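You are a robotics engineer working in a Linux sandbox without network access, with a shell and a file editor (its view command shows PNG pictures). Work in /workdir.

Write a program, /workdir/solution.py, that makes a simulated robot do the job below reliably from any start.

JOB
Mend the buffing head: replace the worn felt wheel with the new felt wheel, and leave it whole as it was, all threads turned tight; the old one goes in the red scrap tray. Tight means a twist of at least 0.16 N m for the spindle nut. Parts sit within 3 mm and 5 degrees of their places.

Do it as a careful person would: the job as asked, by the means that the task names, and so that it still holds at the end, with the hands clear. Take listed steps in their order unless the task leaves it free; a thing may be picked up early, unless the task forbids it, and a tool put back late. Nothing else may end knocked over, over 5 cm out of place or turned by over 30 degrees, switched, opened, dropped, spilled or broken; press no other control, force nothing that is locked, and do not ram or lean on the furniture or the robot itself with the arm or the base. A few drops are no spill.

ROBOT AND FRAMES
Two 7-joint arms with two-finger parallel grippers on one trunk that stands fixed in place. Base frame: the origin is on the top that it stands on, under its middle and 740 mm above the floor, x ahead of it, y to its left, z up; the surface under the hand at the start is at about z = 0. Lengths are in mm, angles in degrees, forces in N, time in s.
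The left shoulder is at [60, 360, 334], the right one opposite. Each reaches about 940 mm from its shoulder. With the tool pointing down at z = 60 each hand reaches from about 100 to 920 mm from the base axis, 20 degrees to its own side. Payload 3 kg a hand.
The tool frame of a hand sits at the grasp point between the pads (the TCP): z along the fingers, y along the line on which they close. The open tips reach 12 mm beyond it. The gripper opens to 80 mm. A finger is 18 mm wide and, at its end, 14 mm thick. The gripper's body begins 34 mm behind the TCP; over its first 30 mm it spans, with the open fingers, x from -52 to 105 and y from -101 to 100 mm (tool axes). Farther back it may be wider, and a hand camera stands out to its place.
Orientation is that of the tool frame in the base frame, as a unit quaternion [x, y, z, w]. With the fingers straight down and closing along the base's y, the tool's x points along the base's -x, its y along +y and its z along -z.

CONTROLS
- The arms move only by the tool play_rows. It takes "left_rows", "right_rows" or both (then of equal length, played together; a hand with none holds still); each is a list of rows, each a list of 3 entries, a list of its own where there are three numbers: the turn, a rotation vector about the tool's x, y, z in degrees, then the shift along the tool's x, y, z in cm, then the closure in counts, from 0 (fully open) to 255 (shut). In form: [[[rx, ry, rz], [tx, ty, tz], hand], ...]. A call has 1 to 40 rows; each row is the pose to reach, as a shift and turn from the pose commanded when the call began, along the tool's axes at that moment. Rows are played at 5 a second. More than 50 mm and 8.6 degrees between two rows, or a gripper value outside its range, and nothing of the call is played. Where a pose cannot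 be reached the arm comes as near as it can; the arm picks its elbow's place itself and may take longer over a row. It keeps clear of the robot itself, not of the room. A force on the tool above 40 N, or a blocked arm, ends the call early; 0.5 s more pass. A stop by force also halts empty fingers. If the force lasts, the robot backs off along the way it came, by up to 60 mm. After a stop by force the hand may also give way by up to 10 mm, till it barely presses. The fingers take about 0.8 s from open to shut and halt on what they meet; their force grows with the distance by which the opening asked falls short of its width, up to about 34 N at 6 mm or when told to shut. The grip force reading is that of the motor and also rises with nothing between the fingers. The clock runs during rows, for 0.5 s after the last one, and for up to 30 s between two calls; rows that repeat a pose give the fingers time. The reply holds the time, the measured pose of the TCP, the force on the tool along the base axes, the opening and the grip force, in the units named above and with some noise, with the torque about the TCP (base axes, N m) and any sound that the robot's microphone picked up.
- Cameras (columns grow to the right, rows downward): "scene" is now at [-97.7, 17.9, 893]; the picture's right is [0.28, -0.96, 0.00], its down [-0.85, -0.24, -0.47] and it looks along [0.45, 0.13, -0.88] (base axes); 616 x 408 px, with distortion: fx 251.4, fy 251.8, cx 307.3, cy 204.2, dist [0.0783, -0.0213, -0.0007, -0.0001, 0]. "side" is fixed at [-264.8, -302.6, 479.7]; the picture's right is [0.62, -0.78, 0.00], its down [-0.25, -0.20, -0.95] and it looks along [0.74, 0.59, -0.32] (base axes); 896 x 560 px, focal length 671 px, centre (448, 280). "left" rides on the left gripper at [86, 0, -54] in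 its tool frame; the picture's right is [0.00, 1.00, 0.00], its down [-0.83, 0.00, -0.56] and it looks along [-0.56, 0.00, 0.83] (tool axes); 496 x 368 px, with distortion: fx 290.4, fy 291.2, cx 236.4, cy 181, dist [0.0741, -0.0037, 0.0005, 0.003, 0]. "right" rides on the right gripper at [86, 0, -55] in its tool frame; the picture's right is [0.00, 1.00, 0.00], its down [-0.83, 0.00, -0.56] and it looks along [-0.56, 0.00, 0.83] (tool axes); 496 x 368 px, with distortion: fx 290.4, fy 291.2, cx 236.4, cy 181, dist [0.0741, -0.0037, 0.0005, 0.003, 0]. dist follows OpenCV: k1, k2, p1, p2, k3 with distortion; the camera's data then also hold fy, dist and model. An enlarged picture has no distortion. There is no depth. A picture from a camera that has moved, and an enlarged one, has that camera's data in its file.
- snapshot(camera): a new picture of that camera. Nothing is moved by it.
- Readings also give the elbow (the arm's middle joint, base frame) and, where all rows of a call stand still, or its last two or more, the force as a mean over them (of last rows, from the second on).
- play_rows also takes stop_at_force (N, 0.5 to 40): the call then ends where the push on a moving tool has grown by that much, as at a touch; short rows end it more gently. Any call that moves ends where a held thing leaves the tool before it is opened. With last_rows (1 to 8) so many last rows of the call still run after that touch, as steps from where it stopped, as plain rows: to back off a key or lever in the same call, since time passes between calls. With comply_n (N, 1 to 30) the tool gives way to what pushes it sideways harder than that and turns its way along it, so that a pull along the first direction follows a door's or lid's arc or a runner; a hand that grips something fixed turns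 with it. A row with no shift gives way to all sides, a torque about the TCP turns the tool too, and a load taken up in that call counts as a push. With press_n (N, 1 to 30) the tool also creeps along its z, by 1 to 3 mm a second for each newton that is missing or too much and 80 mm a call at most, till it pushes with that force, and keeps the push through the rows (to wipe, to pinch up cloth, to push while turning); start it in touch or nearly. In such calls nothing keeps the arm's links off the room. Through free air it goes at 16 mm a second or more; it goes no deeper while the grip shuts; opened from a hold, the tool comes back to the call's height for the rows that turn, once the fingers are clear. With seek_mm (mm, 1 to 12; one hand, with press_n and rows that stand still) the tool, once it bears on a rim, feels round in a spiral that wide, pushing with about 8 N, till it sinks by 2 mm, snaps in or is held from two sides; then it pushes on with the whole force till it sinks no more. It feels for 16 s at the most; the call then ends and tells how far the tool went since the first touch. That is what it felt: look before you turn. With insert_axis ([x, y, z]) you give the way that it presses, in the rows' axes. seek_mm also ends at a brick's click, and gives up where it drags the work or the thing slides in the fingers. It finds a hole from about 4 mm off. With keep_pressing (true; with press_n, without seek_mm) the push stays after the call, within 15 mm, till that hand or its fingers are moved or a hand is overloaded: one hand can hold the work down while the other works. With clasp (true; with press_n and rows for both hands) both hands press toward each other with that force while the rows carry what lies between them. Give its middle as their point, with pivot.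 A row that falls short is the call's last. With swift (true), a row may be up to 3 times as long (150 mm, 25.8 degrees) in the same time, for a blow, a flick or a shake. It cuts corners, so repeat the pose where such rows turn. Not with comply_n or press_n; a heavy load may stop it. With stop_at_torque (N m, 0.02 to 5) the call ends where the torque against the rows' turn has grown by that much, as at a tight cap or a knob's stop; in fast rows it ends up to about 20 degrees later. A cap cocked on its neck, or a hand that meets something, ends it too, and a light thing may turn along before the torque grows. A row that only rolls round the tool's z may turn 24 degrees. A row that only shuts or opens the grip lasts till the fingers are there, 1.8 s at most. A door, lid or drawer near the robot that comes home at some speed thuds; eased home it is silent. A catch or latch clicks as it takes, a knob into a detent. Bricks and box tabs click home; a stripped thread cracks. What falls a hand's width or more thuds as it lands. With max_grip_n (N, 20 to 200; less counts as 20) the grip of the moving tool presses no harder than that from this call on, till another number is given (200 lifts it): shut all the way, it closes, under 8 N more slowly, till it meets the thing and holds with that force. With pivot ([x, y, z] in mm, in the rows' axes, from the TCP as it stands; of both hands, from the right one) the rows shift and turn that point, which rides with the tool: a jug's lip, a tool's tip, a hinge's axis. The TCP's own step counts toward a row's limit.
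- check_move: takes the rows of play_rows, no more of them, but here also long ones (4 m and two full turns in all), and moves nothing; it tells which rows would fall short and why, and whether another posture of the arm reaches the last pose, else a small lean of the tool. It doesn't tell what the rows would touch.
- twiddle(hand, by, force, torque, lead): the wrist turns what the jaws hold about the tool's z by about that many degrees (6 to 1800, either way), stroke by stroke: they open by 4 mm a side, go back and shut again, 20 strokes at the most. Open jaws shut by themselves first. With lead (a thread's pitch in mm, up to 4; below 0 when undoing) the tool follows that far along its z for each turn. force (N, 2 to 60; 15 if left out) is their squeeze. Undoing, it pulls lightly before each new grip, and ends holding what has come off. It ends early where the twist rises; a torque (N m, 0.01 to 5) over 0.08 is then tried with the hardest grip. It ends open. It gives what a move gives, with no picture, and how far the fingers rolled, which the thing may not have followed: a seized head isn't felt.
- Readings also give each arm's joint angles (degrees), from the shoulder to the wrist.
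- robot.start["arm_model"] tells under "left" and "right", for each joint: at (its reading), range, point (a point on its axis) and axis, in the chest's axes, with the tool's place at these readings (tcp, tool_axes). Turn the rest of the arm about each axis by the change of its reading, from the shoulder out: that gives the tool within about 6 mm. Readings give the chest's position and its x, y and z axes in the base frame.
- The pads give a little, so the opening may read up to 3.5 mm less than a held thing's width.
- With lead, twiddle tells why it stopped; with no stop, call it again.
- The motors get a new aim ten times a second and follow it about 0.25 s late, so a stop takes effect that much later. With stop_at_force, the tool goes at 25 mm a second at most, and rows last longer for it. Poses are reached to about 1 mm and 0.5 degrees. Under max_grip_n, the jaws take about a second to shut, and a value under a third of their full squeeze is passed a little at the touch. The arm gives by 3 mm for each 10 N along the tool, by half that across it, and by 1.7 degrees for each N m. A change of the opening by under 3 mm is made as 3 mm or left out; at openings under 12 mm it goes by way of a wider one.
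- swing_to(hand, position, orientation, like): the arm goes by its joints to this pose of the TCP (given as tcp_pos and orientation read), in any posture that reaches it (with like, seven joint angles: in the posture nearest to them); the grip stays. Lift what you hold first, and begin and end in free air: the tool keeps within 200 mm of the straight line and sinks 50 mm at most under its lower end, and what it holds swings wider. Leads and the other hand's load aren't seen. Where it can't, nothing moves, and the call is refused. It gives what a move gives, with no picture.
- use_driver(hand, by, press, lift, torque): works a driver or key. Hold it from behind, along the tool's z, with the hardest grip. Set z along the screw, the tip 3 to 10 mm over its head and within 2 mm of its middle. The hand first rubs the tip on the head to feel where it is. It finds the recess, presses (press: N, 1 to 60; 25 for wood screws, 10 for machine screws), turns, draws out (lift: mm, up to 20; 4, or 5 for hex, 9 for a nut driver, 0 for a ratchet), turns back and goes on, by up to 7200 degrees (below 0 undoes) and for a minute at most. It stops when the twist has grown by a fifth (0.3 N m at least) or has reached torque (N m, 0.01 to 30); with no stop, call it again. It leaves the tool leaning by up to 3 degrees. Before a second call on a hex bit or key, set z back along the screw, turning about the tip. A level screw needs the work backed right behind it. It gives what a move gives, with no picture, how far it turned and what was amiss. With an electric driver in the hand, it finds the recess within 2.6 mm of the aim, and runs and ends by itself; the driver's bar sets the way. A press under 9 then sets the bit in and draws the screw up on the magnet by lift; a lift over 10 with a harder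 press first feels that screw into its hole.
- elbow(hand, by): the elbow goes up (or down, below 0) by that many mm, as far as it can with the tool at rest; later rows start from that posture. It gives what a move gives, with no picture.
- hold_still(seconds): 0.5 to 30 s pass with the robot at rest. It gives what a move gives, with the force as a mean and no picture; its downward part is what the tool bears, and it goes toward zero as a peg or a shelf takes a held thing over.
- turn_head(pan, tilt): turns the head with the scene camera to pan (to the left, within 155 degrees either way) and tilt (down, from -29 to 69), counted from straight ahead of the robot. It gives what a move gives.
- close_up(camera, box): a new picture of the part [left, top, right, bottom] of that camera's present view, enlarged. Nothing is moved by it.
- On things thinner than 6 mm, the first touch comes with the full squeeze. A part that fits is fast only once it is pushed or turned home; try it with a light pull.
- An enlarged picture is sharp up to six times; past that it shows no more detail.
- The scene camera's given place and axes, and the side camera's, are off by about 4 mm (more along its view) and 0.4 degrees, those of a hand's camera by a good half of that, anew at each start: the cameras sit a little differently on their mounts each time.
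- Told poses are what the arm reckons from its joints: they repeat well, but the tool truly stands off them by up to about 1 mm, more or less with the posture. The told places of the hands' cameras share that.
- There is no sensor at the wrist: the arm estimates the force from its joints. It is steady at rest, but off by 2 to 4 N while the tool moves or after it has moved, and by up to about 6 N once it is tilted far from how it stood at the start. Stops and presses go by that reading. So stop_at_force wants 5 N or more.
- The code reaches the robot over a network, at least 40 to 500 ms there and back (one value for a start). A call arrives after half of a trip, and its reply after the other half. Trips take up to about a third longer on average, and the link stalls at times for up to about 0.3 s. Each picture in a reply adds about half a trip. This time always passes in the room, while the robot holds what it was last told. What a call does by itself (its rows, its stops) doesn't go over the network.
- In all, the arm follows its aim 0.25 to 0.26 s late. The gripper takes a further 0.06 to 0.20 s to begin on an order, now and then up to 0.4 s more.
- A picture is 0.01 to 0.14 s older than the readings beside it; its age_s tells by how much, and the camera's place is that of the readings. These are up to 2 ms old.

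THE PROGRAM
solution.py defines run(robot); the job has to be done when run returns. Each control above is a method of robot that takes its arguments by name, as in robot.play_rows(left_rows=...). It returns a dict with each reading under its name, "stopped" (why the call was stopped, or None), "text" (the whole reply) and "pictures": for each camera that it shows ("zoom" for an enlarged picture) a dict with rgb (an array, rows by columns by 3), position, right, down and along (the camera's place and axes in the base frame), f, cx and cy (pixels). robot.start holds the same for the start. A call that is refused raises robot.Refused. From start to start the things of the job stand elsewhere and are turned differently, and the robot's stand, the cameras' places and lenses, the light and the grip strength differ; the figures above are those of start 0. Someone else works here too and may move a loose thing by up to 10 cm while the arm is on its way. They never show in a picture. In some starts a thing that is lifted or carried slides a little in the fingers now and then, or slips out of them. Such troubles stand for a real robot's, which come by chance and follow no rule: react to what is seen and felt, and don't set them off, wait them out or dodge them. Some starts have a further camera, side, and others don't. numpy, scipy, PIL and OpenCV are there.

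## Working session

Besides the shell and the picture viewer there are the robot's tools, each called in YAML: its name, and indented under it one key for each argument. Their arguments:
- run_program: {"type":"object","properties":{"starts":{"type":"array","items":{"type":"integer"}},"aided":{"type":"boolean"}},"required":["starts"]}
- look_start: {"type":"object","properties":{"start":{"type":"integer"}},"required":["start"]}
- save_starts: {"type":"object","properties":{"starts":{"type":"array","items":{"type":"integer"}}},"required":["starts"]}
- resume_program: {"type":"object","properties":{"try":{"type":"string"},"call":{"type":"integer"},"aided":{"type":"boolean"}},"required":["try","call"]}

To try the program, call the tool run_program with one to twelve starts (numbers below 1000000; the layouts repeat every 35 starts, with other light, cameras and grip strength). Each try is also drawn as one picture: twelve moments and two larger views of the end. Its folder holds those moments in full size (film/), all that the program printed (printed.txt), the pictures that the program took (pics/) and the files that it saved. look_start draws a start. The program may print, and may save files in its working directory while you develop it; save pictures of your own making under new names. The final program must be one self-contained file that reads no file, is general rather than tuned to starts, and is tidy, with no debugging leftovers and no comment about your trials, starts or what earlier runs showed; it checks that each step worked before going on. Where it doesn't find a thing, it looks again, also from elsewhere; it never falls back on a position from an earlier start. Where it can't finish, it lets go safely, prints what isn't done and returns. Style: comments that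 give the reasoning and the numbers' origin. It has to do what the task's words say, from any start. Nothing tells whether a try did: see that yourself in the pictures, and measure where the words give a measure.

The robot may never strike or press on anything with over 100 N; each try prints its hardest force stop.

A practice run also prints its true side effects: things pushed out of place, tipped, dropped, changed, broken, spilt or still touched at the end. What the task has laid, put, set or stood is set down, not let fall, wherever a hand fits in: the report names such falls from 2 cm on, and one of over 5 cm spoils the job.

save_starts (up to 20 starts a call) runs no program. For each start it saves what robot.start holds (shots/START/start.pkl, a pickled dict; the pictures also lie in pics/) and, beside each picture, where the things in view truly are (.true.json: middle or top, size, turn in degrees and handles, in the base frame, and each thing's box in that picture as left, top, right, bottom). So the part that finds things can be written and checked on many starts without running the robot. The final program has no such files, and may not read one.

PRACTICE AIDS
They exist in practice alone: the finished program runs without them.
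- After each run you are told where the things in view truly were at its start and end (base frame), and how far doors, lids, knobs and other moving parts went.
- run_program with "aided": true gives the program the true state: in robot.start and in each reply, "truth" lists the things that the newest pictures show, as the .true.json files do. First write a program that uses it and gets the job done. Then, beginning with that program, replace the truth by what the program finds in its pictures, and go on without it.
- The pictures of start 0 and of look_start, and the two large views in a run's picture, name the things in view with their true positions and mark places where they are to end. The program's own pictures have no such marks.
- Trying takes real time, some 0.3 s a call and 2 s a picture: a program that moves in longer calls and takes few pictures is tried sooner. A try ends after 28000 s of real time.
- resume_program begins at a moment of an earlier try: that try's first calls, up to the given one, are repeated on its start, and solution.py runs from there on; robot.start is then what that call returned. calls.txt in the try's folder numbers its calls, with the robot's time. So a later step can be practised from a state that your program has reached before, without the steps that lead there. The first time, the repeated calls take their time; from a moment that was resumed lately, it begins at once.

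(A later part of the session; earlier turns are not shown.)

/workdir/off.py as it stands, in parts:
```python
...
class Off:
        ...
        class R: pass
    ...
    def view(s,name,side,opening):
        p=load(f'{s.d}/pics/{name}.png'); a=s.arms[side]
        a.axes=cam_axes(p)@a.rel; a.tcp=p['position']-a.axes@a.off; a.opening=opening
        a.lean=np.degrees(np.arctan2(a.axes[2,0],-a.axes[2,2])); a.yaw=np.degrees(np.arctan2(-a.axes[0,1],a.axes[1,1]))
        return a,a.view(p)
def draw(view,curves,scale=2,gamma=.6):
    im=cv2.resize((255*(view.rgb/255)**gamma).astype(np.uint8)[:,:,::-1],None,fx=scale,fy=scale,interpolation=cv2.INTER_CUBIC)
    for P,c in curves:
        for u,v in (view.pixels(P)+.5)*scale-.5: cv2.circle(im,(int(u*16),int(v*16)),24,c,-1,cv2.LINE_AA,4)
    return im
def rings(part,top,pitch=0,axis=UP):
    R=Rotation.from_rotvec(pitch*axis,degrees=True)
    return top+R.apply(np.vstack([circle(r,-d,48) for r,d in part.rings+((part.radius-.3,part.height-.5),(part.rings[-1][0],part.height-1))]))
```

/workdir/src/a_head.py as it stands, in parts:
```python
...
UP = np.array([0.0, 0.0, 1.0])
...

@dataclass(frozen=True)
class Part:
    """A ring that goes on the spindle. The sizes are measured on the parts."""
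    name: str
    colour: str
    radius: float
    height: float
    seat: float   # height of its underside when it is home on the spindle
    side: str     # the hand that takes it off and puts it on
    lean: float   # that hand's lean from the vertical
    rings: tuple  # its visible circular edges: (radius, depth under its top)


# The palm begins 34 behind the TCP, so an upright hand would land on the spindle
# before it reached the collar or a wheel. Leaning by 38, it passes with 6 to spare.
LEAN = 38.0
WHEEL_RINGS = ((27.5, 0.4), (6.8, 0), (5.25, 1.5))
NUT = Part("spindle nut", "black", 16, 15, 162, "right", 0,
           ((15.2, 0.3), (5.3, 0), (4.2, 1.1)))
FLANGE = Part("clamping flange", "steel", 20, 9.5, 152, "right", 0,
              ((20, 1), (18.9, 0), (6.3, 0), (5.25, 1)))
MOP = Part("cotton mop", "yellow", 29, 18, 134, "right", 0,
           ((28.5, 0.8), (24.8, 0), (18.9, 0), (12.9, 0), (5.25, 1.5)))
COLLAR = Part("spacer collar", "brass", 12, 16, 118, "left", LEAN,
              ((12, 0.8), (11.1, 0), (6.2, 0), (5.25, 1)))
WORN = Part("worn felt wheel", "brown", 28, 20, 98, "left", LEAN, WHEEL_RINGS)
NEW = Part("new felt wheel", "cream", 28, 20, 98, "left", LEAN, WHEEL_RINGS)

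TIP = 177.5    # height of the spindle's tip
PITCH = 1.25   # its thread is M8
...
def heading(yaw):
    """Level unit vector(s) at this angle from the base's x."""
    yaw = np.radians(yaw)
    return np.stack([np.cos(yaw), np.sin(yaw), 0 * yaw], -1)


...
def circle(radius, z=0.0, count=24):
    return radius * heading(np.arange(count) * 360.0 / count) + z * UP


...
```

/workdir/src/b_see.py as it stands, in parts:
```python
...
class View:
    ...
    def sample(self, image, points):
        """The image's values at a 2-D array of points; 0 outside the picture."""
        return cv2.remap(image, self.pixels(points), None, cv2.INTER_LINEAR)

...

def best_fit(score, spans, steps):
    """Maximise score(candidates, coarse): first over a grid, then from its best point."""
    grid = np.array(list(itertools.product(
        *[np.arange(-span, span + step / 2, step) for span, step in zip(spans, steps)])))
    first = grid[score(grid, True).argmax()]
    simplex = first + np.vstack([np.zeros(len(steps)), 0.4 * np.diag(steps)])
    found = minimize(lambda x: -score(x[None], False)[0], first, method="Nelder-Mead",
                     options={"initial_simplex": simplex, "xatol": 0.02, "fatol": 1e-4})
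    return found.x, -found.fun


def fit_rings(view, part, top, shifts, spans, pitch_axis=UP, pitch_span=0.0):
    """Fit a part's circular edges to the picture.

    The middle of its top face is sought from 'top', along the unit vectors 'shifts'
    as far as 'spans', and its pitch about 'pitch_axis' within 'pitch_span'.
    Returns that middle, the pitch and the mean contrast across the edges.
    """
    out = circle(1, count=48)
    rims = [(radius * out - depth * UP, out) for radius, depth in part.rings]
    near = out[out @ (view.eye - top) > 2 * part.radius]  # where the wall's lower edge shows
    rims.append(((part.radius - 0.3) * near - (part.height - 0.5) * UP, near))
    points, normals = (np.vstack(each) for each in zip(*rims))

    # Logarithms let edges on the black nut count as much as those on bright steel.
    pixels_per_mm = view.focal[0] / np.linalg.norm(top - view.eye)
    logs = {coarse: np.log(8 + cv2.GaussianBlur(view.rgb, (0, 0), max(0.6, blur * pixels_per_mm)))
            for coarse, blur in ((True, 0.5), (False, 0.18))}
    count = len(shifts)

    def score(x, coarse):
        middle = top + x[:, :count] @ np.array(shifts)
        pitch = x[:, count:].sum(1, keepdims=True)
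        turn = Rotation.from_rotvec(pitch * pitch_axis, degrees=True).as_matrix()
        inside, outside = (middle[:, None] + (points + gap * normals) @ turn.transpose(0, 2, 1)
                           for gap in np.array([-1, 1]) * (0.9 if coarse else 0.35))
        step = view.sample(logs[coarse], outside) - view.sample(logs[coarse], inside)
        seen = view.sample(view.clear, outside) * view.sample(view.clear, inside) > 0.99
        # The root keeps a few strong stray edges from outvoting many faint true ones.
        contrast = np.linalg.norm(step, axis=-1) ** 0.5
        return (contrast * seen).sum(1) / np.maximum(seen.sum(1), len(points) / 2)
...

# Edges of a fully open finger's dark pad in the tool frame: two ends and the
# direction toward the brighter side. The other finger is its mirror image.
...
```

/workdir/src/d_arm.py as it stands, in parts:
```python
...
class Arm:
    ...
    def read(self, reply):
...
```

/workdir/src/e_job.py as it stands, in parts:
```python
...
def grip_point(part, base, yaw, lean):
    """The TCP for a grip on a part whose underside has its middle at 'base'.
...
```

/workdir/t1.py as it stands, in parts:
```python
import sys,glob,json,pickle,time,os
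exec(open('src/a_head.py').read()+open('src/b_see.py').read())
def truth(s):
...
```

View /workdir/v/a.png

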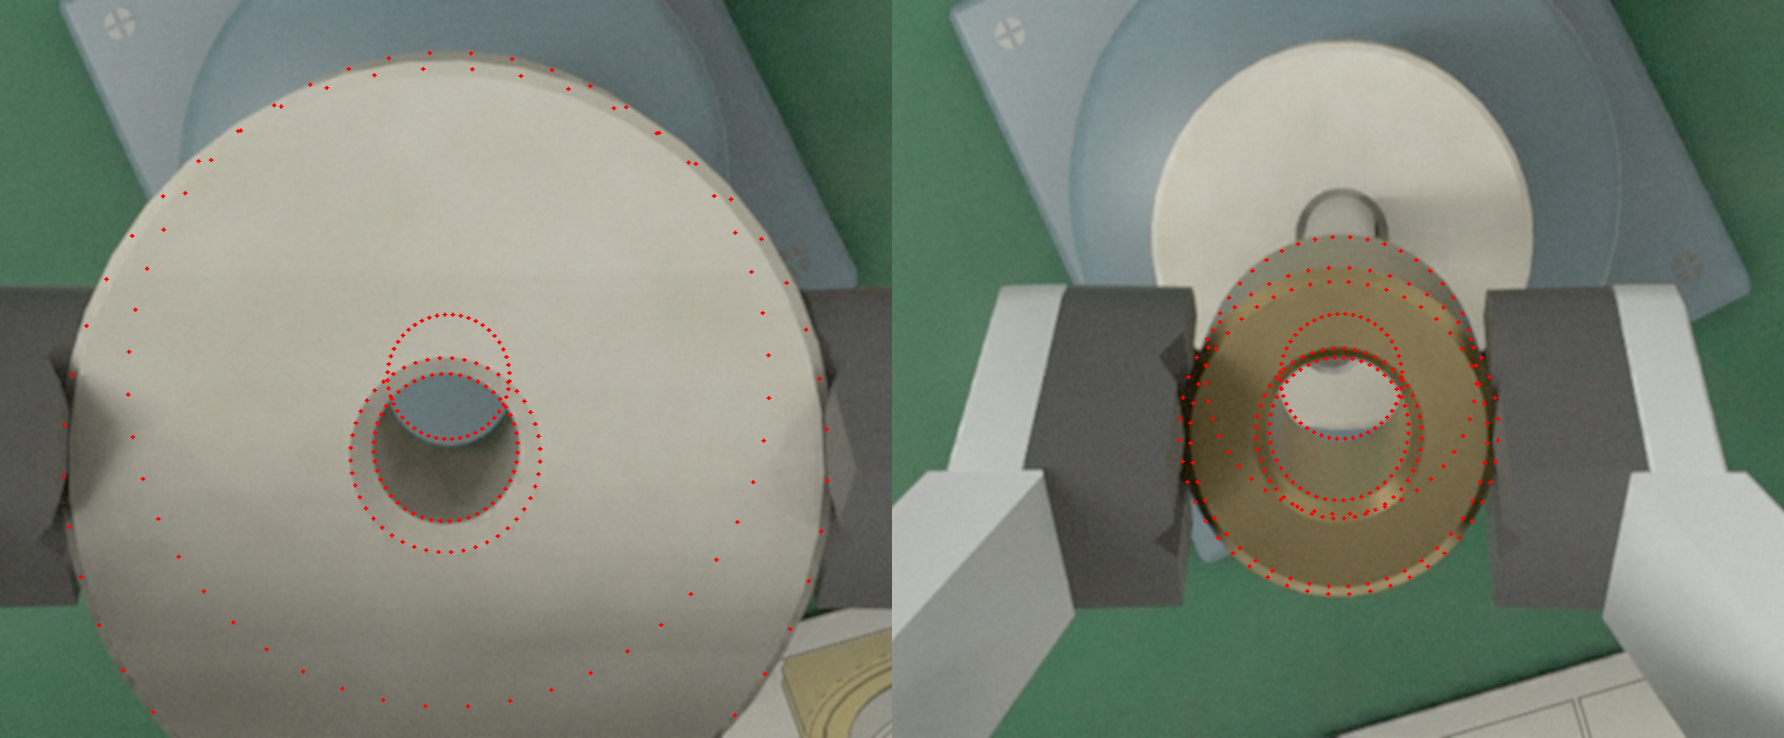

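View /workdir/v/b.png

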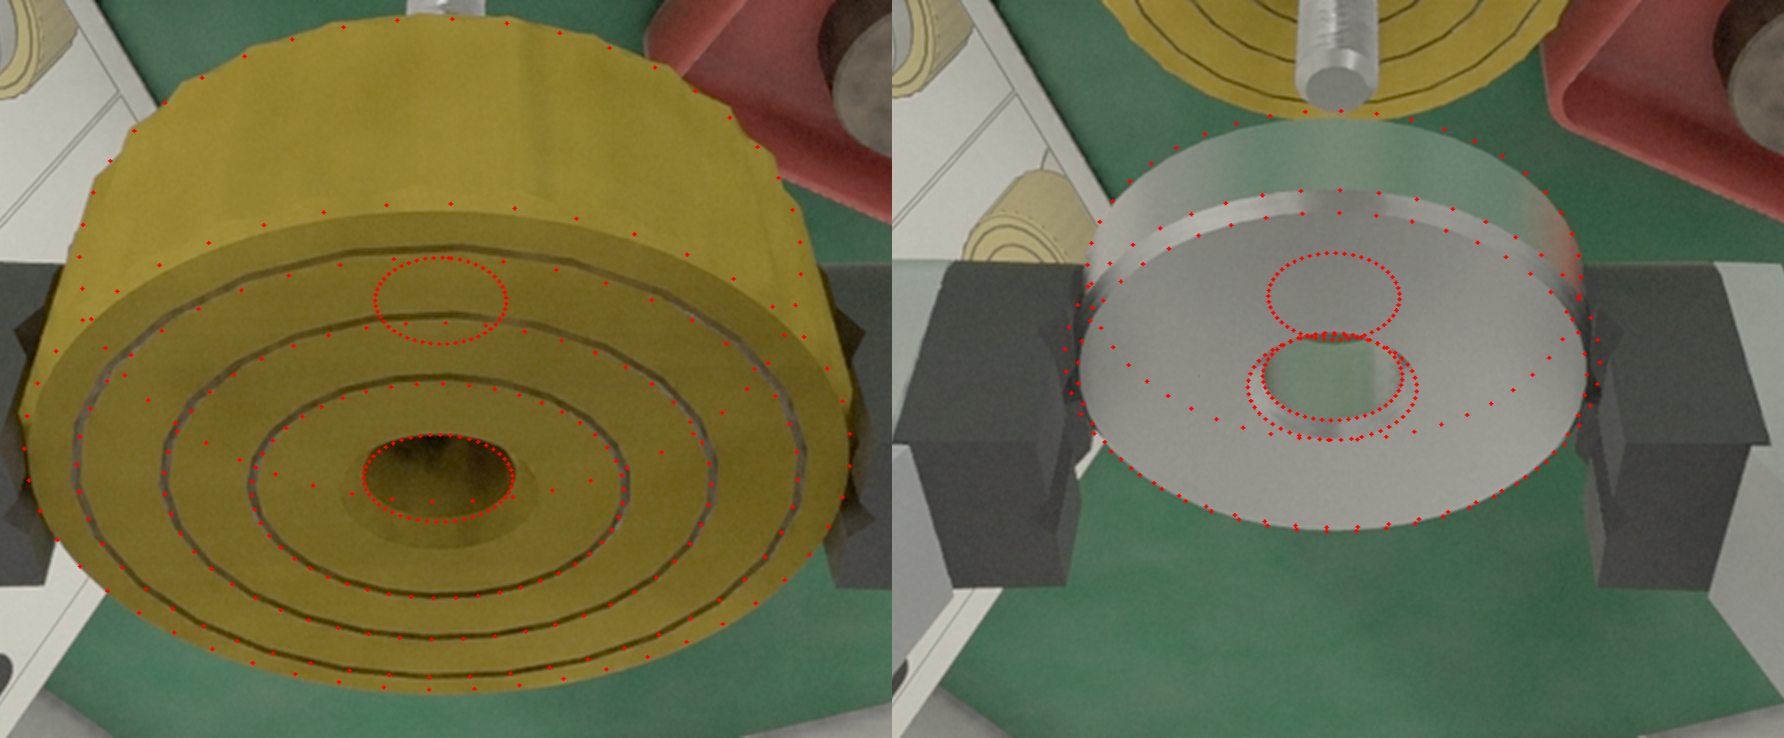

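View /workdir/v/c.png

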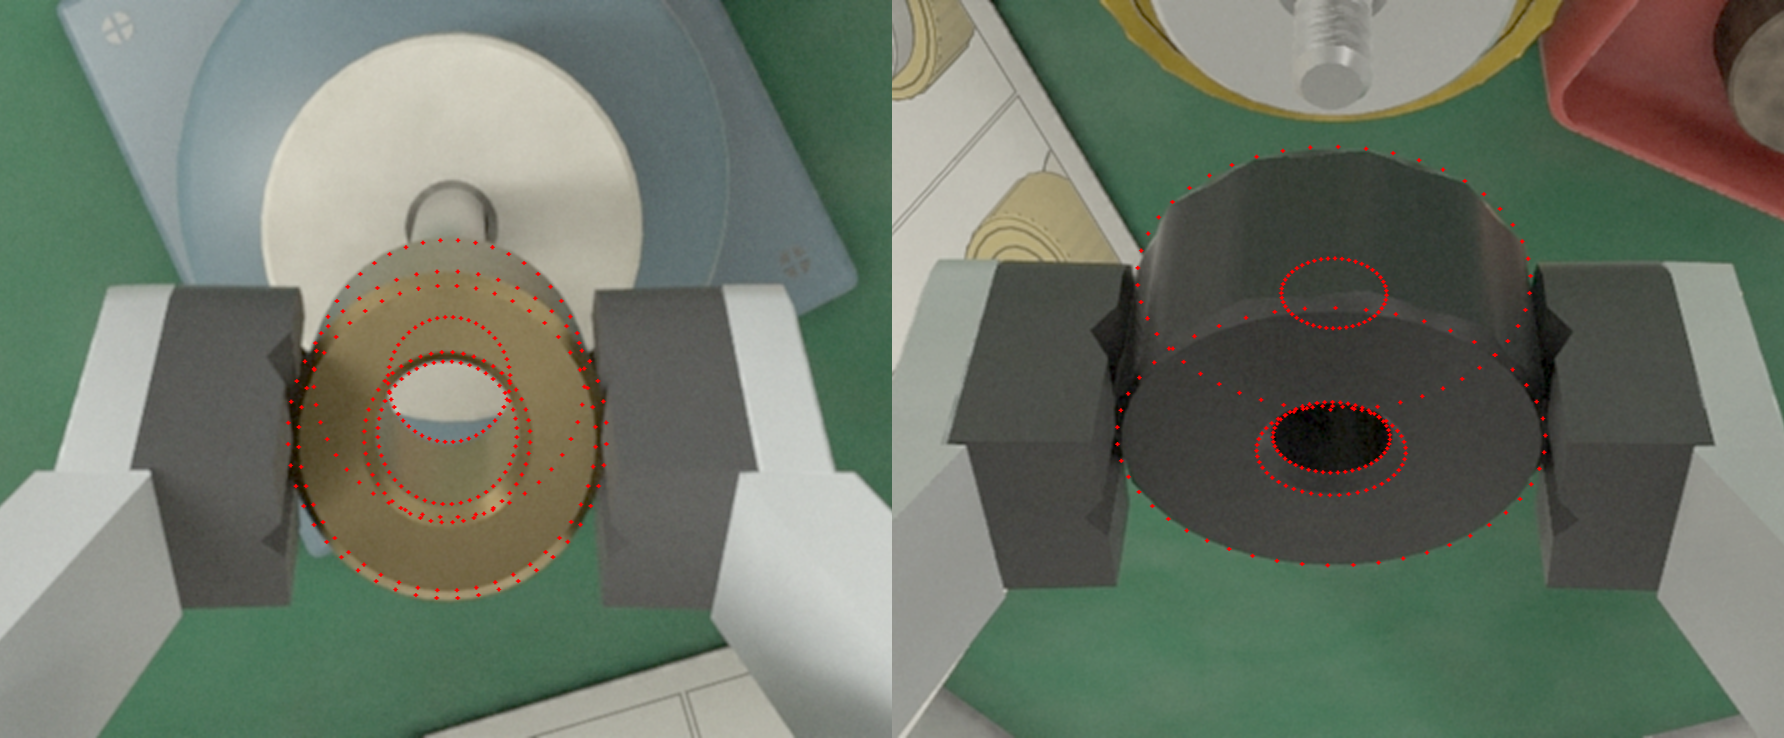

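```bash
cd /workdir && python - <<'E'
def sub(f,a,b):
    s=open(f).read(); assert s.count(a)>=1,(f,a); open(f,'w').write(s.replace(a,b))
def cut(f,a,b,new):
    s=open(f).read(); i=s.index(a); j=s.index(b,i); open(f,'w').write(s[:i]+new+s[j:])
f='src/a_head.py'
cut(f,'@dataclass','TIP = 177.5','''@dataclass(frozen=True)
class Part:
    """A chamfered ring that goes on the spindle. The sizes are measured on the parts."""
    name: str
    colour: str
    radius: float
    height: float
    chamfer: float
    bore: float          # radius of the hole
    bore_chamfer: float
    seat: float          # height of its underside when it is home on the spindle
    side: str            # the hand that takes it off and puts it on
    lean: float          # that hand's lean from the vertical


# The palm begins 34 behind the TCP, so an upright hand would land on the spindle
# before it reached the collar or a wheel. Leaning by 38, it passes with 6 to spare.
LEAN = 38.0
NUT = Part("spindle nut", "black", 15.8, 15, 0.9, 4.2, 1.1, 162, "right", 0)
FLANGE = Part("clamping flange", "steel", 20, 9.5, 1.1, 5.25, 1.0, 152, "right", 0)
MOP = Part("cotton mop", "yellow", 28.8, 18, 1.2, 5.25, 1.5, 134, "right", 0)
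COLLAR = Part("spacer collar", "brass", 12, 16, 0.8, 5.25, 1.0, 118, "left", LEAN)
WORN = Part("worn felt wheel", "brown", 28, 20, 1.0, 5.25, 1.5, 98, "left", LEAN)
NEW = Part("new felt wheel", "cream", 28, 20, 1.0, 5.25, 1.5, 98, "left", LEAN)

''')
f='src/b_see.py'
cut(f,'def best_fit','# Edges of a fully open','''def best_fit(score, spans, steps):
    """Maximise score(candidates, coarse): over a grid, then finely from its best points and 0."""
    grid = np.array(list(itertools.product(
        *[np.arange(-span, span + step / 2, step) for span, step in zip(spans, steps)])))
    coarse = np.concatenate([score(grid[i:i + 2000], True) for i in range(0, len(grid), 2000)])
    simplex = np.vstack([np.zeros(len(steps)), 0.5 * np.diag(steps)])
    found = min((minimize(lambda x: -score(x[None], False)[0], first, method="Nelder-Mead",
                          options={"initial_simplex": first + simplex, "xatol": 0.03, "fatol": 2e-4})
                 for first in [0 * grid[0], *grid[np.argsort(-coarse)[:5]]]), key=lambda fit: fit.fun)
    return found.x, -found.fun


def visible_edges(part, eye):
    """Points on a part's circular edges that show from 'eye', and their outward directions.

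    Both are counted from the middle of its top face.
    """
    out = circle(1, count=48)
    side, above = out @ eye, eye[2]
    bore_end = part.bore * out - (part.height - part.bore_chamfer) * UP
    sight = eye - bore_end
    at_mouth = bore_end + sight * (part.height - 2 * part.bore_chamfer) / sight[:, 2:]
    edges = (  # radius, depth under the top face, where it shows
        (part.radius - part.chamfer, 0, side < np.inf),
        (part.radius, part.chamfer, side + 0.8 * above > part.radius),
        (part.radius, part.height - part.chamfer, side > part.radius + 4),
        (part.bore + part.bore_chamfer, 0, side < np.inf),
        (part.bore, part.bore_chamfer, side < 0.8 * above),
        (part.bore, part.height - part.bore_chamfer, np.hypot(*at_mouth.T[:2]) < part.bore - 0.5))
    return (np.vstack([radius * out[shows] - depth * UP for radius, depth, shows in edges]),
            np.vstack([out[shows] for _, _, shows in edges]))


def fit_rings(view, part, top, shifts, spans, pitch_axis=UP, pitch_span=0.0):
    """Fit a part's circular edges to the picture.

    The middle of its top face is sought from 'top', along the unit vectors 'shifts'
    as far as 'spans', and its pitch about 'pitch_axis' within 'pitch_span'.
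    Returns that middle, the pitch and the mean contrast across the edges.
    """
    points, normals = visible_edges(part, view.eye - top)
    # Edges are felt for this far to each side, in mm: at least a good part of a pixel.
    pixel = np.linalg.norm(top - view.eye) / view.focal[0]
    gaps = {True: max(0.8, 1.5 * pixel), False: max(0.22, 0.8 * pixel)}
    # Logarithms let edges on the black nut count as much as those on bright steel.
    logs = {coarse: np.log(8 + cv2.GaussianBlur(view.rgb, (0, 0), 0.6 * gap / pixel))
            for coarse, gap in gaps.items()}
    count = len(shifts)

    def score(x, coarse):
        middle = top + x[:, :count] @ np.array(shifts)
        pitch = x[:, count:].sum(1, keepdims=True)
        turn = Rotation.from_rotvec(pitch * pitch_axis, degrees=True).as_matrix()
        inside, outside = (middle[:, None] + (points + gap * normals) @ turn.transpose(0, 2, 1)
                           for gap in (-gaps[coarse], gaps[coarse]))
        step = view.sample(logs[coarse], outside) - view.sample(logs[coarse], inside)
        seen = view.sample(view.clear, outside) * view.sample(view.clear, inside)
        # The root keeps a few strong stray edges from outvoting many faint true ones.
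        contrast = np.linalg.norm(step, axis=-1) ** 0.5
        return (contrast * seen).sum(1) / np.maximum(seen.sum(1), len(points) / 2)

    steps = [1.0] * count
    if pitch_span:
        spans, steps = [*spans, pitch_span], steps + [3.0]
    x, contrast = best_fit(score, spans, steps)
    return top + x[:count] @ np.array(shifts), x[count:].sum(), contrast


''')
s=open('off.py').read()
s=s[:s.index('def rings')]+'''def rings(view,part,top,pitch=0,axis=UP):
    return top+Rotation.from_rotvec(pitch*axis,degrees=True).apply(visible_edges(part,view.eye-top)[0])
'''
open('off.py','w').write(s)
E
cat > t4.py <<'E'
from off import *
import time,copy
o=Off('runs/012_start0',0); o7=Off('runs/007_start0',0); ims=[]; rng=np.random.default_rng(0)
for O,name,side,part,w in((o,'127_zoom','left',NEW,54.6),(o,'156_zoom','left',COLLAR,23),(o,'190_zoom','left',COLLAR,23),(o,'211_zoom','right',MOP,57.3),(o,'231_zoom','right',FLANGE,39),(o,'251_zoom','right',NUT,31.2),(o7,'044_zoom','right',FLANGE,39),(o7,'060_zoom','right',MOP,57.3),(o7,'081_zoom','left',COLLAR,22.6),(o7,'097_zoom','left',WORN,54.2)):
    a,v=O.view(name,side,w); top=a.tcp-grip_point(part,-part.height*UP,a.yaw,a.lean); y=a.axes[:,1]; B=np.array([heading(a.yaw),UP,y])
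    t0=time.time(); t,p,c=fit_rings(v,part,top,B,[7,8,0],y,18); print(name,part.name,np.round(B@(t-top),2),'%.1f %.3f'%(p,c),'%.1fs'%(time.time()-t0),end=' | ')
    ims.append(draw(v,[(rings(v,part,t,p,y),(0,0,255))],1.3))
    for k in range(5):
        d=rng.uniform(-1,1,2)*[5,6]; dp=rng.uniform(-15,15); R=Rotation.from_rotvec(dp*y,degrees=True).as_matrix()
        u=copy.copy(v); u.eye=t+R@(v.eye-t); u.axes=v.axes@R.T
        t2,p2,c2=fit_rings(u,part,top+d@B[:2],B,[7,8,0],y,18); print(np.round([*(B@(t2-t))[:2],p2-dp-p],1),end='')
    print()
cv2.imwrite('v/a.png',np.vstack([np.hstack([cv2.resize(i,(645,478)) for i in ims[k:k+3]]) for k in(0,3,7)]))
E
python t4.py
```

```text
127_zoom new felt wheel [-0.59  0.41  0.03] -1.0 0.696 0.4s | [-0.   0.1  0.4][-0.  -0.1 -0.2][ 0. -0. -0.][-0.   0.1  0.4][-0.  -0.1 -0.2]
156_zoom spacer collar [-0.8   0.44  0.06] -0.4 0.696 0.3s | [-0.   0.1 -0. ][-0.  0. -0.][-0.   0.1  0.1][0.  2.2 0.2][ 0.  -0.  -0.1]
190_zoom spacer collar [-0.53  0.49  0.1 ] -0.4 0.691 0.3s | [ 0.1 -0.1  0. ][ 0. -0.  0.][ 0.  -0.3 -0.3][ 0.  -0.   0.1][ 0. -0.  0.]
211_zoom cotton mop [-1.66  0.26  0.1 ] -0.7 0.677 0.3s | [ 0. -0. -0.][-0.  0.  0.][ 0. -0. -0.][ 0. -0. -0.][-0.1  0.   0. ]
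231_zoom clamping flange [-0.01 -0.87  0.09] -0.6 0.589 0.3s | [-0.1  0.   0.1][ 0.1 -0.1 -0.1][-0.1  0.1  0.1][ 0.  -0.1 -0.1][-0.1  0.1  0.1]
251_zoom spindle nut [-0.49 -0.85  0.04] -0.7 0.710 0.3s | [-0.   0.   0.1][ 0. -0.  0.][ 0. -0.  0.][-0. -0.  0.][-0.  0.  0.]
044_zoom clamping flange [-0.85  0.21  0.08] -0.4 0.624 0.4s | [-0. -0.  0.][ 0.2 -0.3 -0.4][ 0.2 -0.2 -0.3][-0.1  0.   0.1][-0.1  0.   0. ]
060_zoom cotton mop [-0.16 -0.28  0.11] -0.6 0.656 0.4s | [-0.   0.1  0.1][-0.  0.  0.][ 0.1 -0.  -0. ][-0.  0.  0.][ 0. -0.  0.]
081_zoom spacer collar [-0.27 -0.6   0.1 ] -2.2 0.785 0.3s | [ 0.  -0.2 -0.1][ 0.  -0.1  0.1][ 0.  -0.1  0.1][ 0.  -0.1  0. ][ 0. -0.  0.]
097_zoom worn felt wheel [0.38 3.5  0.14] -1.2 0.815 0.3s | [-0.5  1.5 -0.1][ 0.  -0.   0.1][ 0.  -0.   0.3][ 0.4 -0.6  1. ][ 0.1 -0.9 -0.2]
```

```bash
cd /workdir && ls && cat mk.sh && wc -l src/*.py && cat src/a_head.py src/b_see.py
```

```text
dev.py
f2.py
f3.py
last.sh
lib0.py
m.py
mk.sh
off.py
old
pics
runs
shots
solution.py
src
start0
t1.py
t2.py
t3.py
t4.py
tab.py
v
#!/bin/bash
# mk.sh [dev.py ...] : build solution.py
cd /workdir; cat src/*.py "$@" > solution.py; python -m pyflakes solution.py 2>/dev/null; python -c "import solution"
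  106 src/a_head.py
  236 src/b_see.py
   94 src/c_bench.py
  159 src/d_arm.py
  458 src/e_job.py
 1053 total
"""Mend the buffing head.

The spindle carries, from the top: nut, flange, mop, collar and the worn wheel.
The first four are parked on free bench, the worn wheel goes into the red tray,
the new wheel takes its place and the rest go back in reverse order.

Lengths are in mm, angles in degrees, forces in N, all in the base frame.
"""
import itertools
from dataclasses import dataclass

import cv2
import numpy as np
from scipy.optimize import minimize
from scipy.spatial.transform import Rotation

UP = np.array([0.0, 0.0, 1.0])


class Stuck(Exception):
    """A step can't be done; the text says why."""


# ------------------------------------------------------------ the job's things

@dataclass(frozen=True)
class Part:
    """A chamfered ring that goes on the spindle. The sizes are measured on the parts."""
    name: str
    colour: str
    radius: float
    height: float
    chamfer: float
    bore: float          # radius of the hole
    bore_chamfer: float
    seat: float          # height of its underside when it is home on the spindle
    side: str            # the hand that takes it off and puts it on
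    lean: float          # that hand's lean from the vertical


# The palm begins 34 behind the TCP, so an upright hand would land on the spindle
# before it reached the collar or a wheel. Leaning by 38, it passes with 6 to spare.
LEAN = 38.0
NUT = Part("spindle nut", "black", 15.8, 15, 0.9, 4.2, 1.1, 162, "right", 0)
FLANGE = Part("clamping flange", "steel", 20, 9.5, 1.1, 5.25, 1.0, 152, "right", 0)
MOP = Part("cotton mop", "yellow", 28.8, 18, 1.2, 5.25, 1.5, 134, "right", 0)
COLLAR = Part("spacer collar", "brass", 12, 16, 0.8, 5.25, 1.0, 118, "left", LEAN)
WORN = Part("worn felt wheel", "brown", 28, 20, 1.0, 5.25, 1.5, 98, "left", LEAN)
NEW = Part("new felt wheel", "cream", 28, 20, 1.0, 5.25, 1.5, 98, "left", LEAN)

TIP = 177.5    # height of the spindle's tip
PITCH = 1.25   # its thread is M8
# The head as upright cylinders (radius, top). The first encloses its square foot.
FOOT, HOUSING, STACK = (92, 8), (54, 78), (30, TIP)
TRAY_SIZE = np.array([130.0, 110.0])
TRAY_RIM, TRAY_FLOOR = 30.0, 4.0


# -------------------------------------------------------------------- geometry

def heading(yaw):
    """Level unit vector(s) at this angle from the base's x."""
    yaw = np.radians(yaw)
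    return np.stack([np.cos(yaw), np.sin(yaw), 0 * yaw], -1)


def at_height(point, z):
    return np.array([point[0], point[1], z], float)


def attitude(yaw, lean):
    """Tool axes for fingers that point down and close along a level line.

    The hand leans toward heading(yaw). Its camera is on the opposite side, so a
    lean raises it, and at about 35 it looks straight down.
    """
    angles = np.stack(np.broadcast_arrays(yaw, np.add(lean, 180.0)), -1)
    return Rotation.from_euler("ZY", angles, degrees=True).as_matrix()


def circle(radius, z=0.0, count=24):
    return radius * heading(np.arange(count) * 360.0 / count) + z * UP


def cylinder(base, radius, height):
    return base + np.vstack([circle(radius), circle(radius, height)])


def block(xs, ys, zs):
    return np.array(list(itertools.product(xs, ys, zs)), float)


def finger_outlines(opening):
    """Both fingers in the tool frame: the pad, then the shank that slopes outward."""
    y = opening / 2
    pad = block((-9, 9), (y, y + 7, y + 14), (12, -5))
    shank = block((-9, 9), (y + 26,), (-25, -34))
    finger = np.vstack([pad, shank])
    return finger, finger * [1, -1, 1]


# The rest of the hand in the tool frame: palm, plug box, camera and wrist flange.
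HAND_BODY = np.vstack([block((-20, 20), np.linspace(-102, 102, 13), (-34, -70, -105)),
                       block((-52, -36), (-25, 0, 25), (-45, -65, -85)),
                       block((78, 95, 112), (-13, 13), (-42, -80)),
                       circle(45, -105, 12), circle(45, -150, 12)])


# -------------------------------------------------------------------- pictures

# Colour classes as ranges of log(red/green), log(blue/green) and log brightness.
# The first two count from neutral grey and the third from the green bench mat,
# which serves as the reference card in every picture.
COLOURS = {
    "mat":    ((-1.5, -0.33), (-0.75, -0.10), (-1.6, 0.9)),
    "red":    ((0.60, 3.0), (-0.50, 0.40), (-1.2, 1.5)),
    "blue":   ((-0.36, -0.08), (-0.04, 0.35), (-0.8, 1.5)),
    "black":  ((-0.17, 0.14), (-0.16, 0.17), (-2.0, 0.35)),
    "steel":  ((-0.20, 0.17), (-0.20, 0.20), (0.15, 3.0)),
    "yellow": ((-0.05, 0.55), (-3.0, -0.70), (-0.7, 1.8)),
    "brass":  ((-0.03, 0.45), (-0.95, -0.28), (-0.5, 2.2)),
    "brown":  ((0.03, 0.45), (-0.50, -0.05), (-1.5, 0.55)),
    "cream":  ((-0.12, 0.17), (-0.28, 0.12), (0.60, 3.0)),
}
GREY_FROM_MAT = np.array([0.60, 0.33, 0.0])
PLAIN_MAT = np.array([-0.60, -0.38, 4.0])  # the mat under white light

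CELL = 2.0  # the bench map's grid, which covers what the two hands can reach
CORNER = np.array([-60.0, -420.0])
GRID = CORNER + CELL * np.moveaxis(np.mgrid[:420, :590], 0, -1)


class View:
    """One picture and its camera. 'error' is the camera's true minus told place."""

    def __init__(self, picture, error=0.0):
        self.rgb = picture["rgb"].astype(np.float32)
        self.eye = np.asarray(picture["position"]) + error
        self.axes = np.array([picture[key] for key in ("right", "down", "along")])
        self.focal = np.array([picture["f"], picture.get("fy", picture["f"])])
        self.centre = np.array([picture["cx"], picture["cy"]])
        self.dist = picture.get("dist")
        self.clear = np.ones(self.rgb.shape[:2], np.float32)  # 0 where the view is blocked

        red, green, blue = cv2.split(cv2.GaussianBlur(self.rgb, (0, 0), 0.8) + 3)
        tone = np.log(np.dstack([red / green, blue / green, (red + green + blue) / 3]))
        mat = (tone[..., 0] < -0.3) & (tone[..., 1] < -0.12)
        mat_tone = np.median(tone[mat], 0) if mat.mean() > 0.02 else PLAIN_MAT
        self.tone = tone - mat_tone - GREY_FROM_MAT

    def pixels(self, points):
        local = (points - self.eye) @ self.axes.T
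        # Points far outside the view are held there: the lens formula would fold them back.
        x, y = (np.clip(local[..., i] / np.maximum(local[..., 2], 1), -1.5, 1.5) for i in (0, 1))
        if self.dist is not None:
            k1, k2, p1, p2, k3 = self.dist
            r2 = x * x + y * y
            gain = 1 + r2 * (k1 + r2 * (k2 + r2 * k3))
            x, y = (x * gain + 2 * p1 * x * y + p2 * (r2 + 2 * x * x),
                    y * gain + 2 * p2 * x * y + p1 * (r2 + 2 * y * y))
        return (np.stack([x, y], -1) * self.focal + self.centre).astype(np.float32)

    def sample(self, image, points):
        """The image's values at a 2-D array of points; 0 outside the picture."""
        return cv2.remap(image, self.pixels(points), None, cv2.INTER_LINEAR)

    def from_above(self, image, z):
        """The image redrawn on the bench grid, for things at height z."""
        return self.sample(image, np.dstack([GRID, np.full(GRID.shape[:2], z)]))

    def mask(self, colours):
        """1 where the picture has one of these colours."""
        masks = [cv2.inRange(self.tone, *np.array(COLOURS[name]).T) for name in colours]
        return np.any(masks, 0).astype(np.float32)

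    def silhouette(self, solids):
        """1 where any of these convex solids, given by their corners, shows."""
        image = np.zeros_like(self.clear)
        for corners in solids:
            hull = cv2.convexHull(np.rint(self.pixels(corners)).astype(np.int32))
            cv2.fillConvexPoly(image, hull, 1)
        return cv2.dilate(image, np.ones((7, 7)))

    def share(self, colours, z, inner, outer):
        """For each grid cell, the share of a level ring round it that has these colours.

        What can't be seen counts as a third, so that it neither proves nor refutes.
        """
        reach = int(outer / CELL) + 1
        radius = CELL * np.hypot(*np.mgrid[-reach:reach + 1, -reach:reach + 1])
        ring = ((radius >= inner) & (radius <= outer)).astype(np.float32)
        evidence = self.from_above((self.mask(colours) - 1 / 3) * self.clear, z)
        return np.clip(cv2.filter2D(evidence, -1, ring / ring.sum()) + 1 / 3, 0, 1)


def cell_of(points):
    """Grid indices of points, as a pair of arrays."""
    index = np.rint((np.asarray(points)[..., :2] - CORNER) / CELL).astype(int)
    return tuple(np.moveaxis(np.clip(index, 0, np.array(GRID.shape[:2]) - 1), -1, 0))


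def distance_map(point):
    return np.linalg.norm(GRID - point[:2], axis=-1)


def peak(score):
    """The middle of a score map's highest patch, and the score there."""
    best = np.unravel_index(score.argmax(), score.shape)
    patch = (score >= 0.95 * score[best]) & (distance_map(GRID[best]) < 12)
    return GRID[patch].mean(0), score[best]


def find_head(view):
    """Where the spindle stands: a black nut over a yellow mop over a blue housing.

    The leaflet pictures all three, but only the real head has mat round it.
    """
    score = (view.share(["black"], TIP, 6, 13) * view.share(["yellow"], FLANGE.seat, 22, 28)
             * view.share(["blue"], HOUSING[1] - 10, 36, 52) * view.share(["mat"], 0, 95, 115))
    xy, best = peak(score)
    return xy if best > 0.09 else None  # clutter scores up to 0.05, the head from 0.14


def part_score(view, part):
    """0 to 1 for each grid cell: a disc of the part's colour and size lies flat there."""
    r = part.radius
    face = view.share([part.colour], part.height, 7.5, r - 1.5)
    beyond = view.share([part.colour], part.height, r + 3, r + 9)
    ground = view.share(["mat", "red", "blue"], 0, r + 8, r + 20)  # not a printed picture
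    return face * (1 - beyond) * np.minimum(1, 2 * ground)


def find_tray(view):
    """The tray's middle and turn, from the largest red patch if it has the tray's size."""
    red = view.from_above(view.mask(["red"]) * view.clear, TRAY_RIM - 4) > 0.5
    red = cv2.morphologyEx(red.astype(np.uint8), cv2.MORPH_CLOSE, np.ones((3, 3)))
    count, labels, stats, _ = cv2.connectedComponentsWithStats(red)
    if count < 2:
        return None
    cells = GRID[labels == 1 + stats[1:, cv2.CC_STAT_AREA].argmax()]
    xy, size, turn = cv2.minAreaRect(cells.astype(np.float32))
    if size[0] < size[1]:
        size, turn = size[::-1], turn + 90
    return np.array(xy), turn, np.abs(size - TRAY_SIZE).max() < 14


def best_fit(score, spans, steps):
    """Maximise score(candidates, coarse): over a grid, then finely from its best points and 0."""
    grid = np.array(list(itertools.product(
        *[np.arange(-span, span + step / 2, step) for span, step in zip(spans, steps)])))
    coarse = np.concatenate([score(grid[i:i + 2000], True) for i in range(0, len(grid), 2000)])
    simplex = np.vstack([np.zeros(len(steps)), 0.5 * np.diag(steps)])
    found = min((minimize(lambda x: -score(x[None], False)[0], first, method="Nelder-Mead",
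                          options={"initial_simplex": first + simplex, "xatol": 0.03, "fatol": 2e-4})
                 for first in [0 * grid[0], *grid[np.argsort(-coarse)[:5]]]), key=lambda fit: fit.fun)
    return found.x, -found.fun


def visible_edges(part, eye):
    """Points on a part's circular edges that show from 'eye', and their outward directions.

    Both are counted from the middle of its top face.
    """
    out = circle(1, count=48)
    side, above = out @ eye, eye[2]
    bore_end = part.bore * out - (part.height - part.bore_chamfer) * UP
    sight = eye - bore_end
    at_mouth = bore_end + sight * (part.height - 2 * part.bore_chamfer) / sight[:, 2:]
    edges = (  # radius, depth under the top face, where it shows
        (part.radius - part.chamfer, 0, side < np.inf),
        (part.radius, part.chamfer, side + 0.8 * above > part.radius),
        (part.radius, part.height - part.chamfer, side > part.radius + 4),
        (part.bore + part.bore_chamfer, 0, side < np.inf),
        (part.bore, part.bore_chamfer, side < 0.8 * above),
        (part.bore, part.height - part.bore_chamfer, np.hypot(*at_mouth.T[:2]) < part.bore - 0.5))
    return (np.vstack([radius * out[shows] - depth * UP for radius, depth, shows in edges]),
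            np.vstack([out[shows] for _, _, shows in edges]))


def fit_rings(view, part, top, shifts, spans, pitch_axis=UP, pitch_span=0.0):
    """Fit a part's circular edges to the picture.

    The middle of its top face is sought from 'top', along the unit vectors 'shifts'
    as far as 'spans', and its pitch about 'pitch_axis' within 'pitch_span'.
    Returns that middle, the pitch and the mean contrast across the edges.
    """
    points, normals = visible_edges(part, view.eye - top)
    # Edges are felt for this far to each side, in mm: at least a good part of a pixel.
    pixel = np.linalg.norm(top - view.eye) / view.focal[0]
    gaps = {True: max(0.8, 1.5 * pixel), False: max(0.22, 0.8 * pixel)}
    # Logarithms let edges on the black nut count as much as those on bright steel.
    logs = {coarse: np.log(8 + cv2.GaussianBlur(view.rgb, (0, 0), 0.6 * gap / pixel))
            for coarse, gap in gaps.items()}
    count = len(shifts)

    def score(x, coarse):
        middle = top + x[:, :count] @ np.array(shifts)
        pitch = x[:, count:].sum(1, keepdims=True)
        turn = Rotation.from_rotvec(pitch * pitch_axis, degrees=True).as_matrix()
        inside, outside = (middle[:, None] + (points + gap * normals) @ turn.transpose(0, 2, 1)
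                           for gap in (-gaps[coarse], gaps[coarse]))
        step = view.sample(logs[coarse], outside) - view.sample(logs[coarse], inside)
        seen = view.sample(view.clear, outside) * view.sample(view.clear, inside)
        # The root keeps a few strong stray edges from outvoting many faint true ones.
        contrast = np.linalg.norm(step, axis=-1) ** 0.5
        return (contrast * seen).sum(1) / np.maximum(seen.sum(1), len(points) / 2)

    steps = [1.0] * count
    if pitch_span:
        spans, steps = [*spans, pitch_span], steps + [3.0]
    x, contrast = best_fit(score, spans, steps)
    return top + x[:count] @ np.array(shifts), x[count:].sum(), contrast


# Edges of a fully open finger's dark pad in the tool frame: two ends and the
# direction toward the brighter side. The other finger is its mirror image.
PAD_EDGES = (((9, 41, 9.87), (9, 47.5, 9.87), (0, 0, 1)),
             ((9, 49.55, -4), (9, 49.55, 8), (0, 1, 0)),
             ((7, 49.15, -4.57), (-7, 49.15, -4.57), (0, 1, 0)),
             ((-9, 41, -4.92), (-9, 47, -4.92), (0, 0, -1)))


def camera_error(picture, tcp, axes):
    """How far a hand camera sits off its told place, in tool axes.

    It can be several mm, more than the parts' chamfers forgive. The open fingers
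    are a target of known shape at the very distance where precision counts.
    """
    view = View(picture)
    points = np.vstack([np.linspace(a, b, 10) for a, b, _ in PAD_EDGES])
    normals = np.repeat([normal for _, _, normal in PAD_EDGES], 10, axis=0)
    points, normals = (np.vstack([each, each * [1, -1, 1]]) for each in (points, normals))
    greys = {coarse: cv2.GaussianBlur(view.rgb.mean(2), (0, 0), blur)
             for coarse, blur in ((True, 2.0), (False, 0.7))}

    def score(errors, coarse):
        bright, dark = (
            view.sample(greys[coarse], tcp + (points + gap * normals - errors[:, None]) @ axes.T)
            for gap in np.array([1, -1]) * (1.0 if coarse else 0.35))
        return (np.sign(bright - dark) * np.abs(bright - dark) ** 0.5).mean(1)

    return best_fit(score, [8, 8, 8], [1.0, 1.0, 1.0])[0]
```

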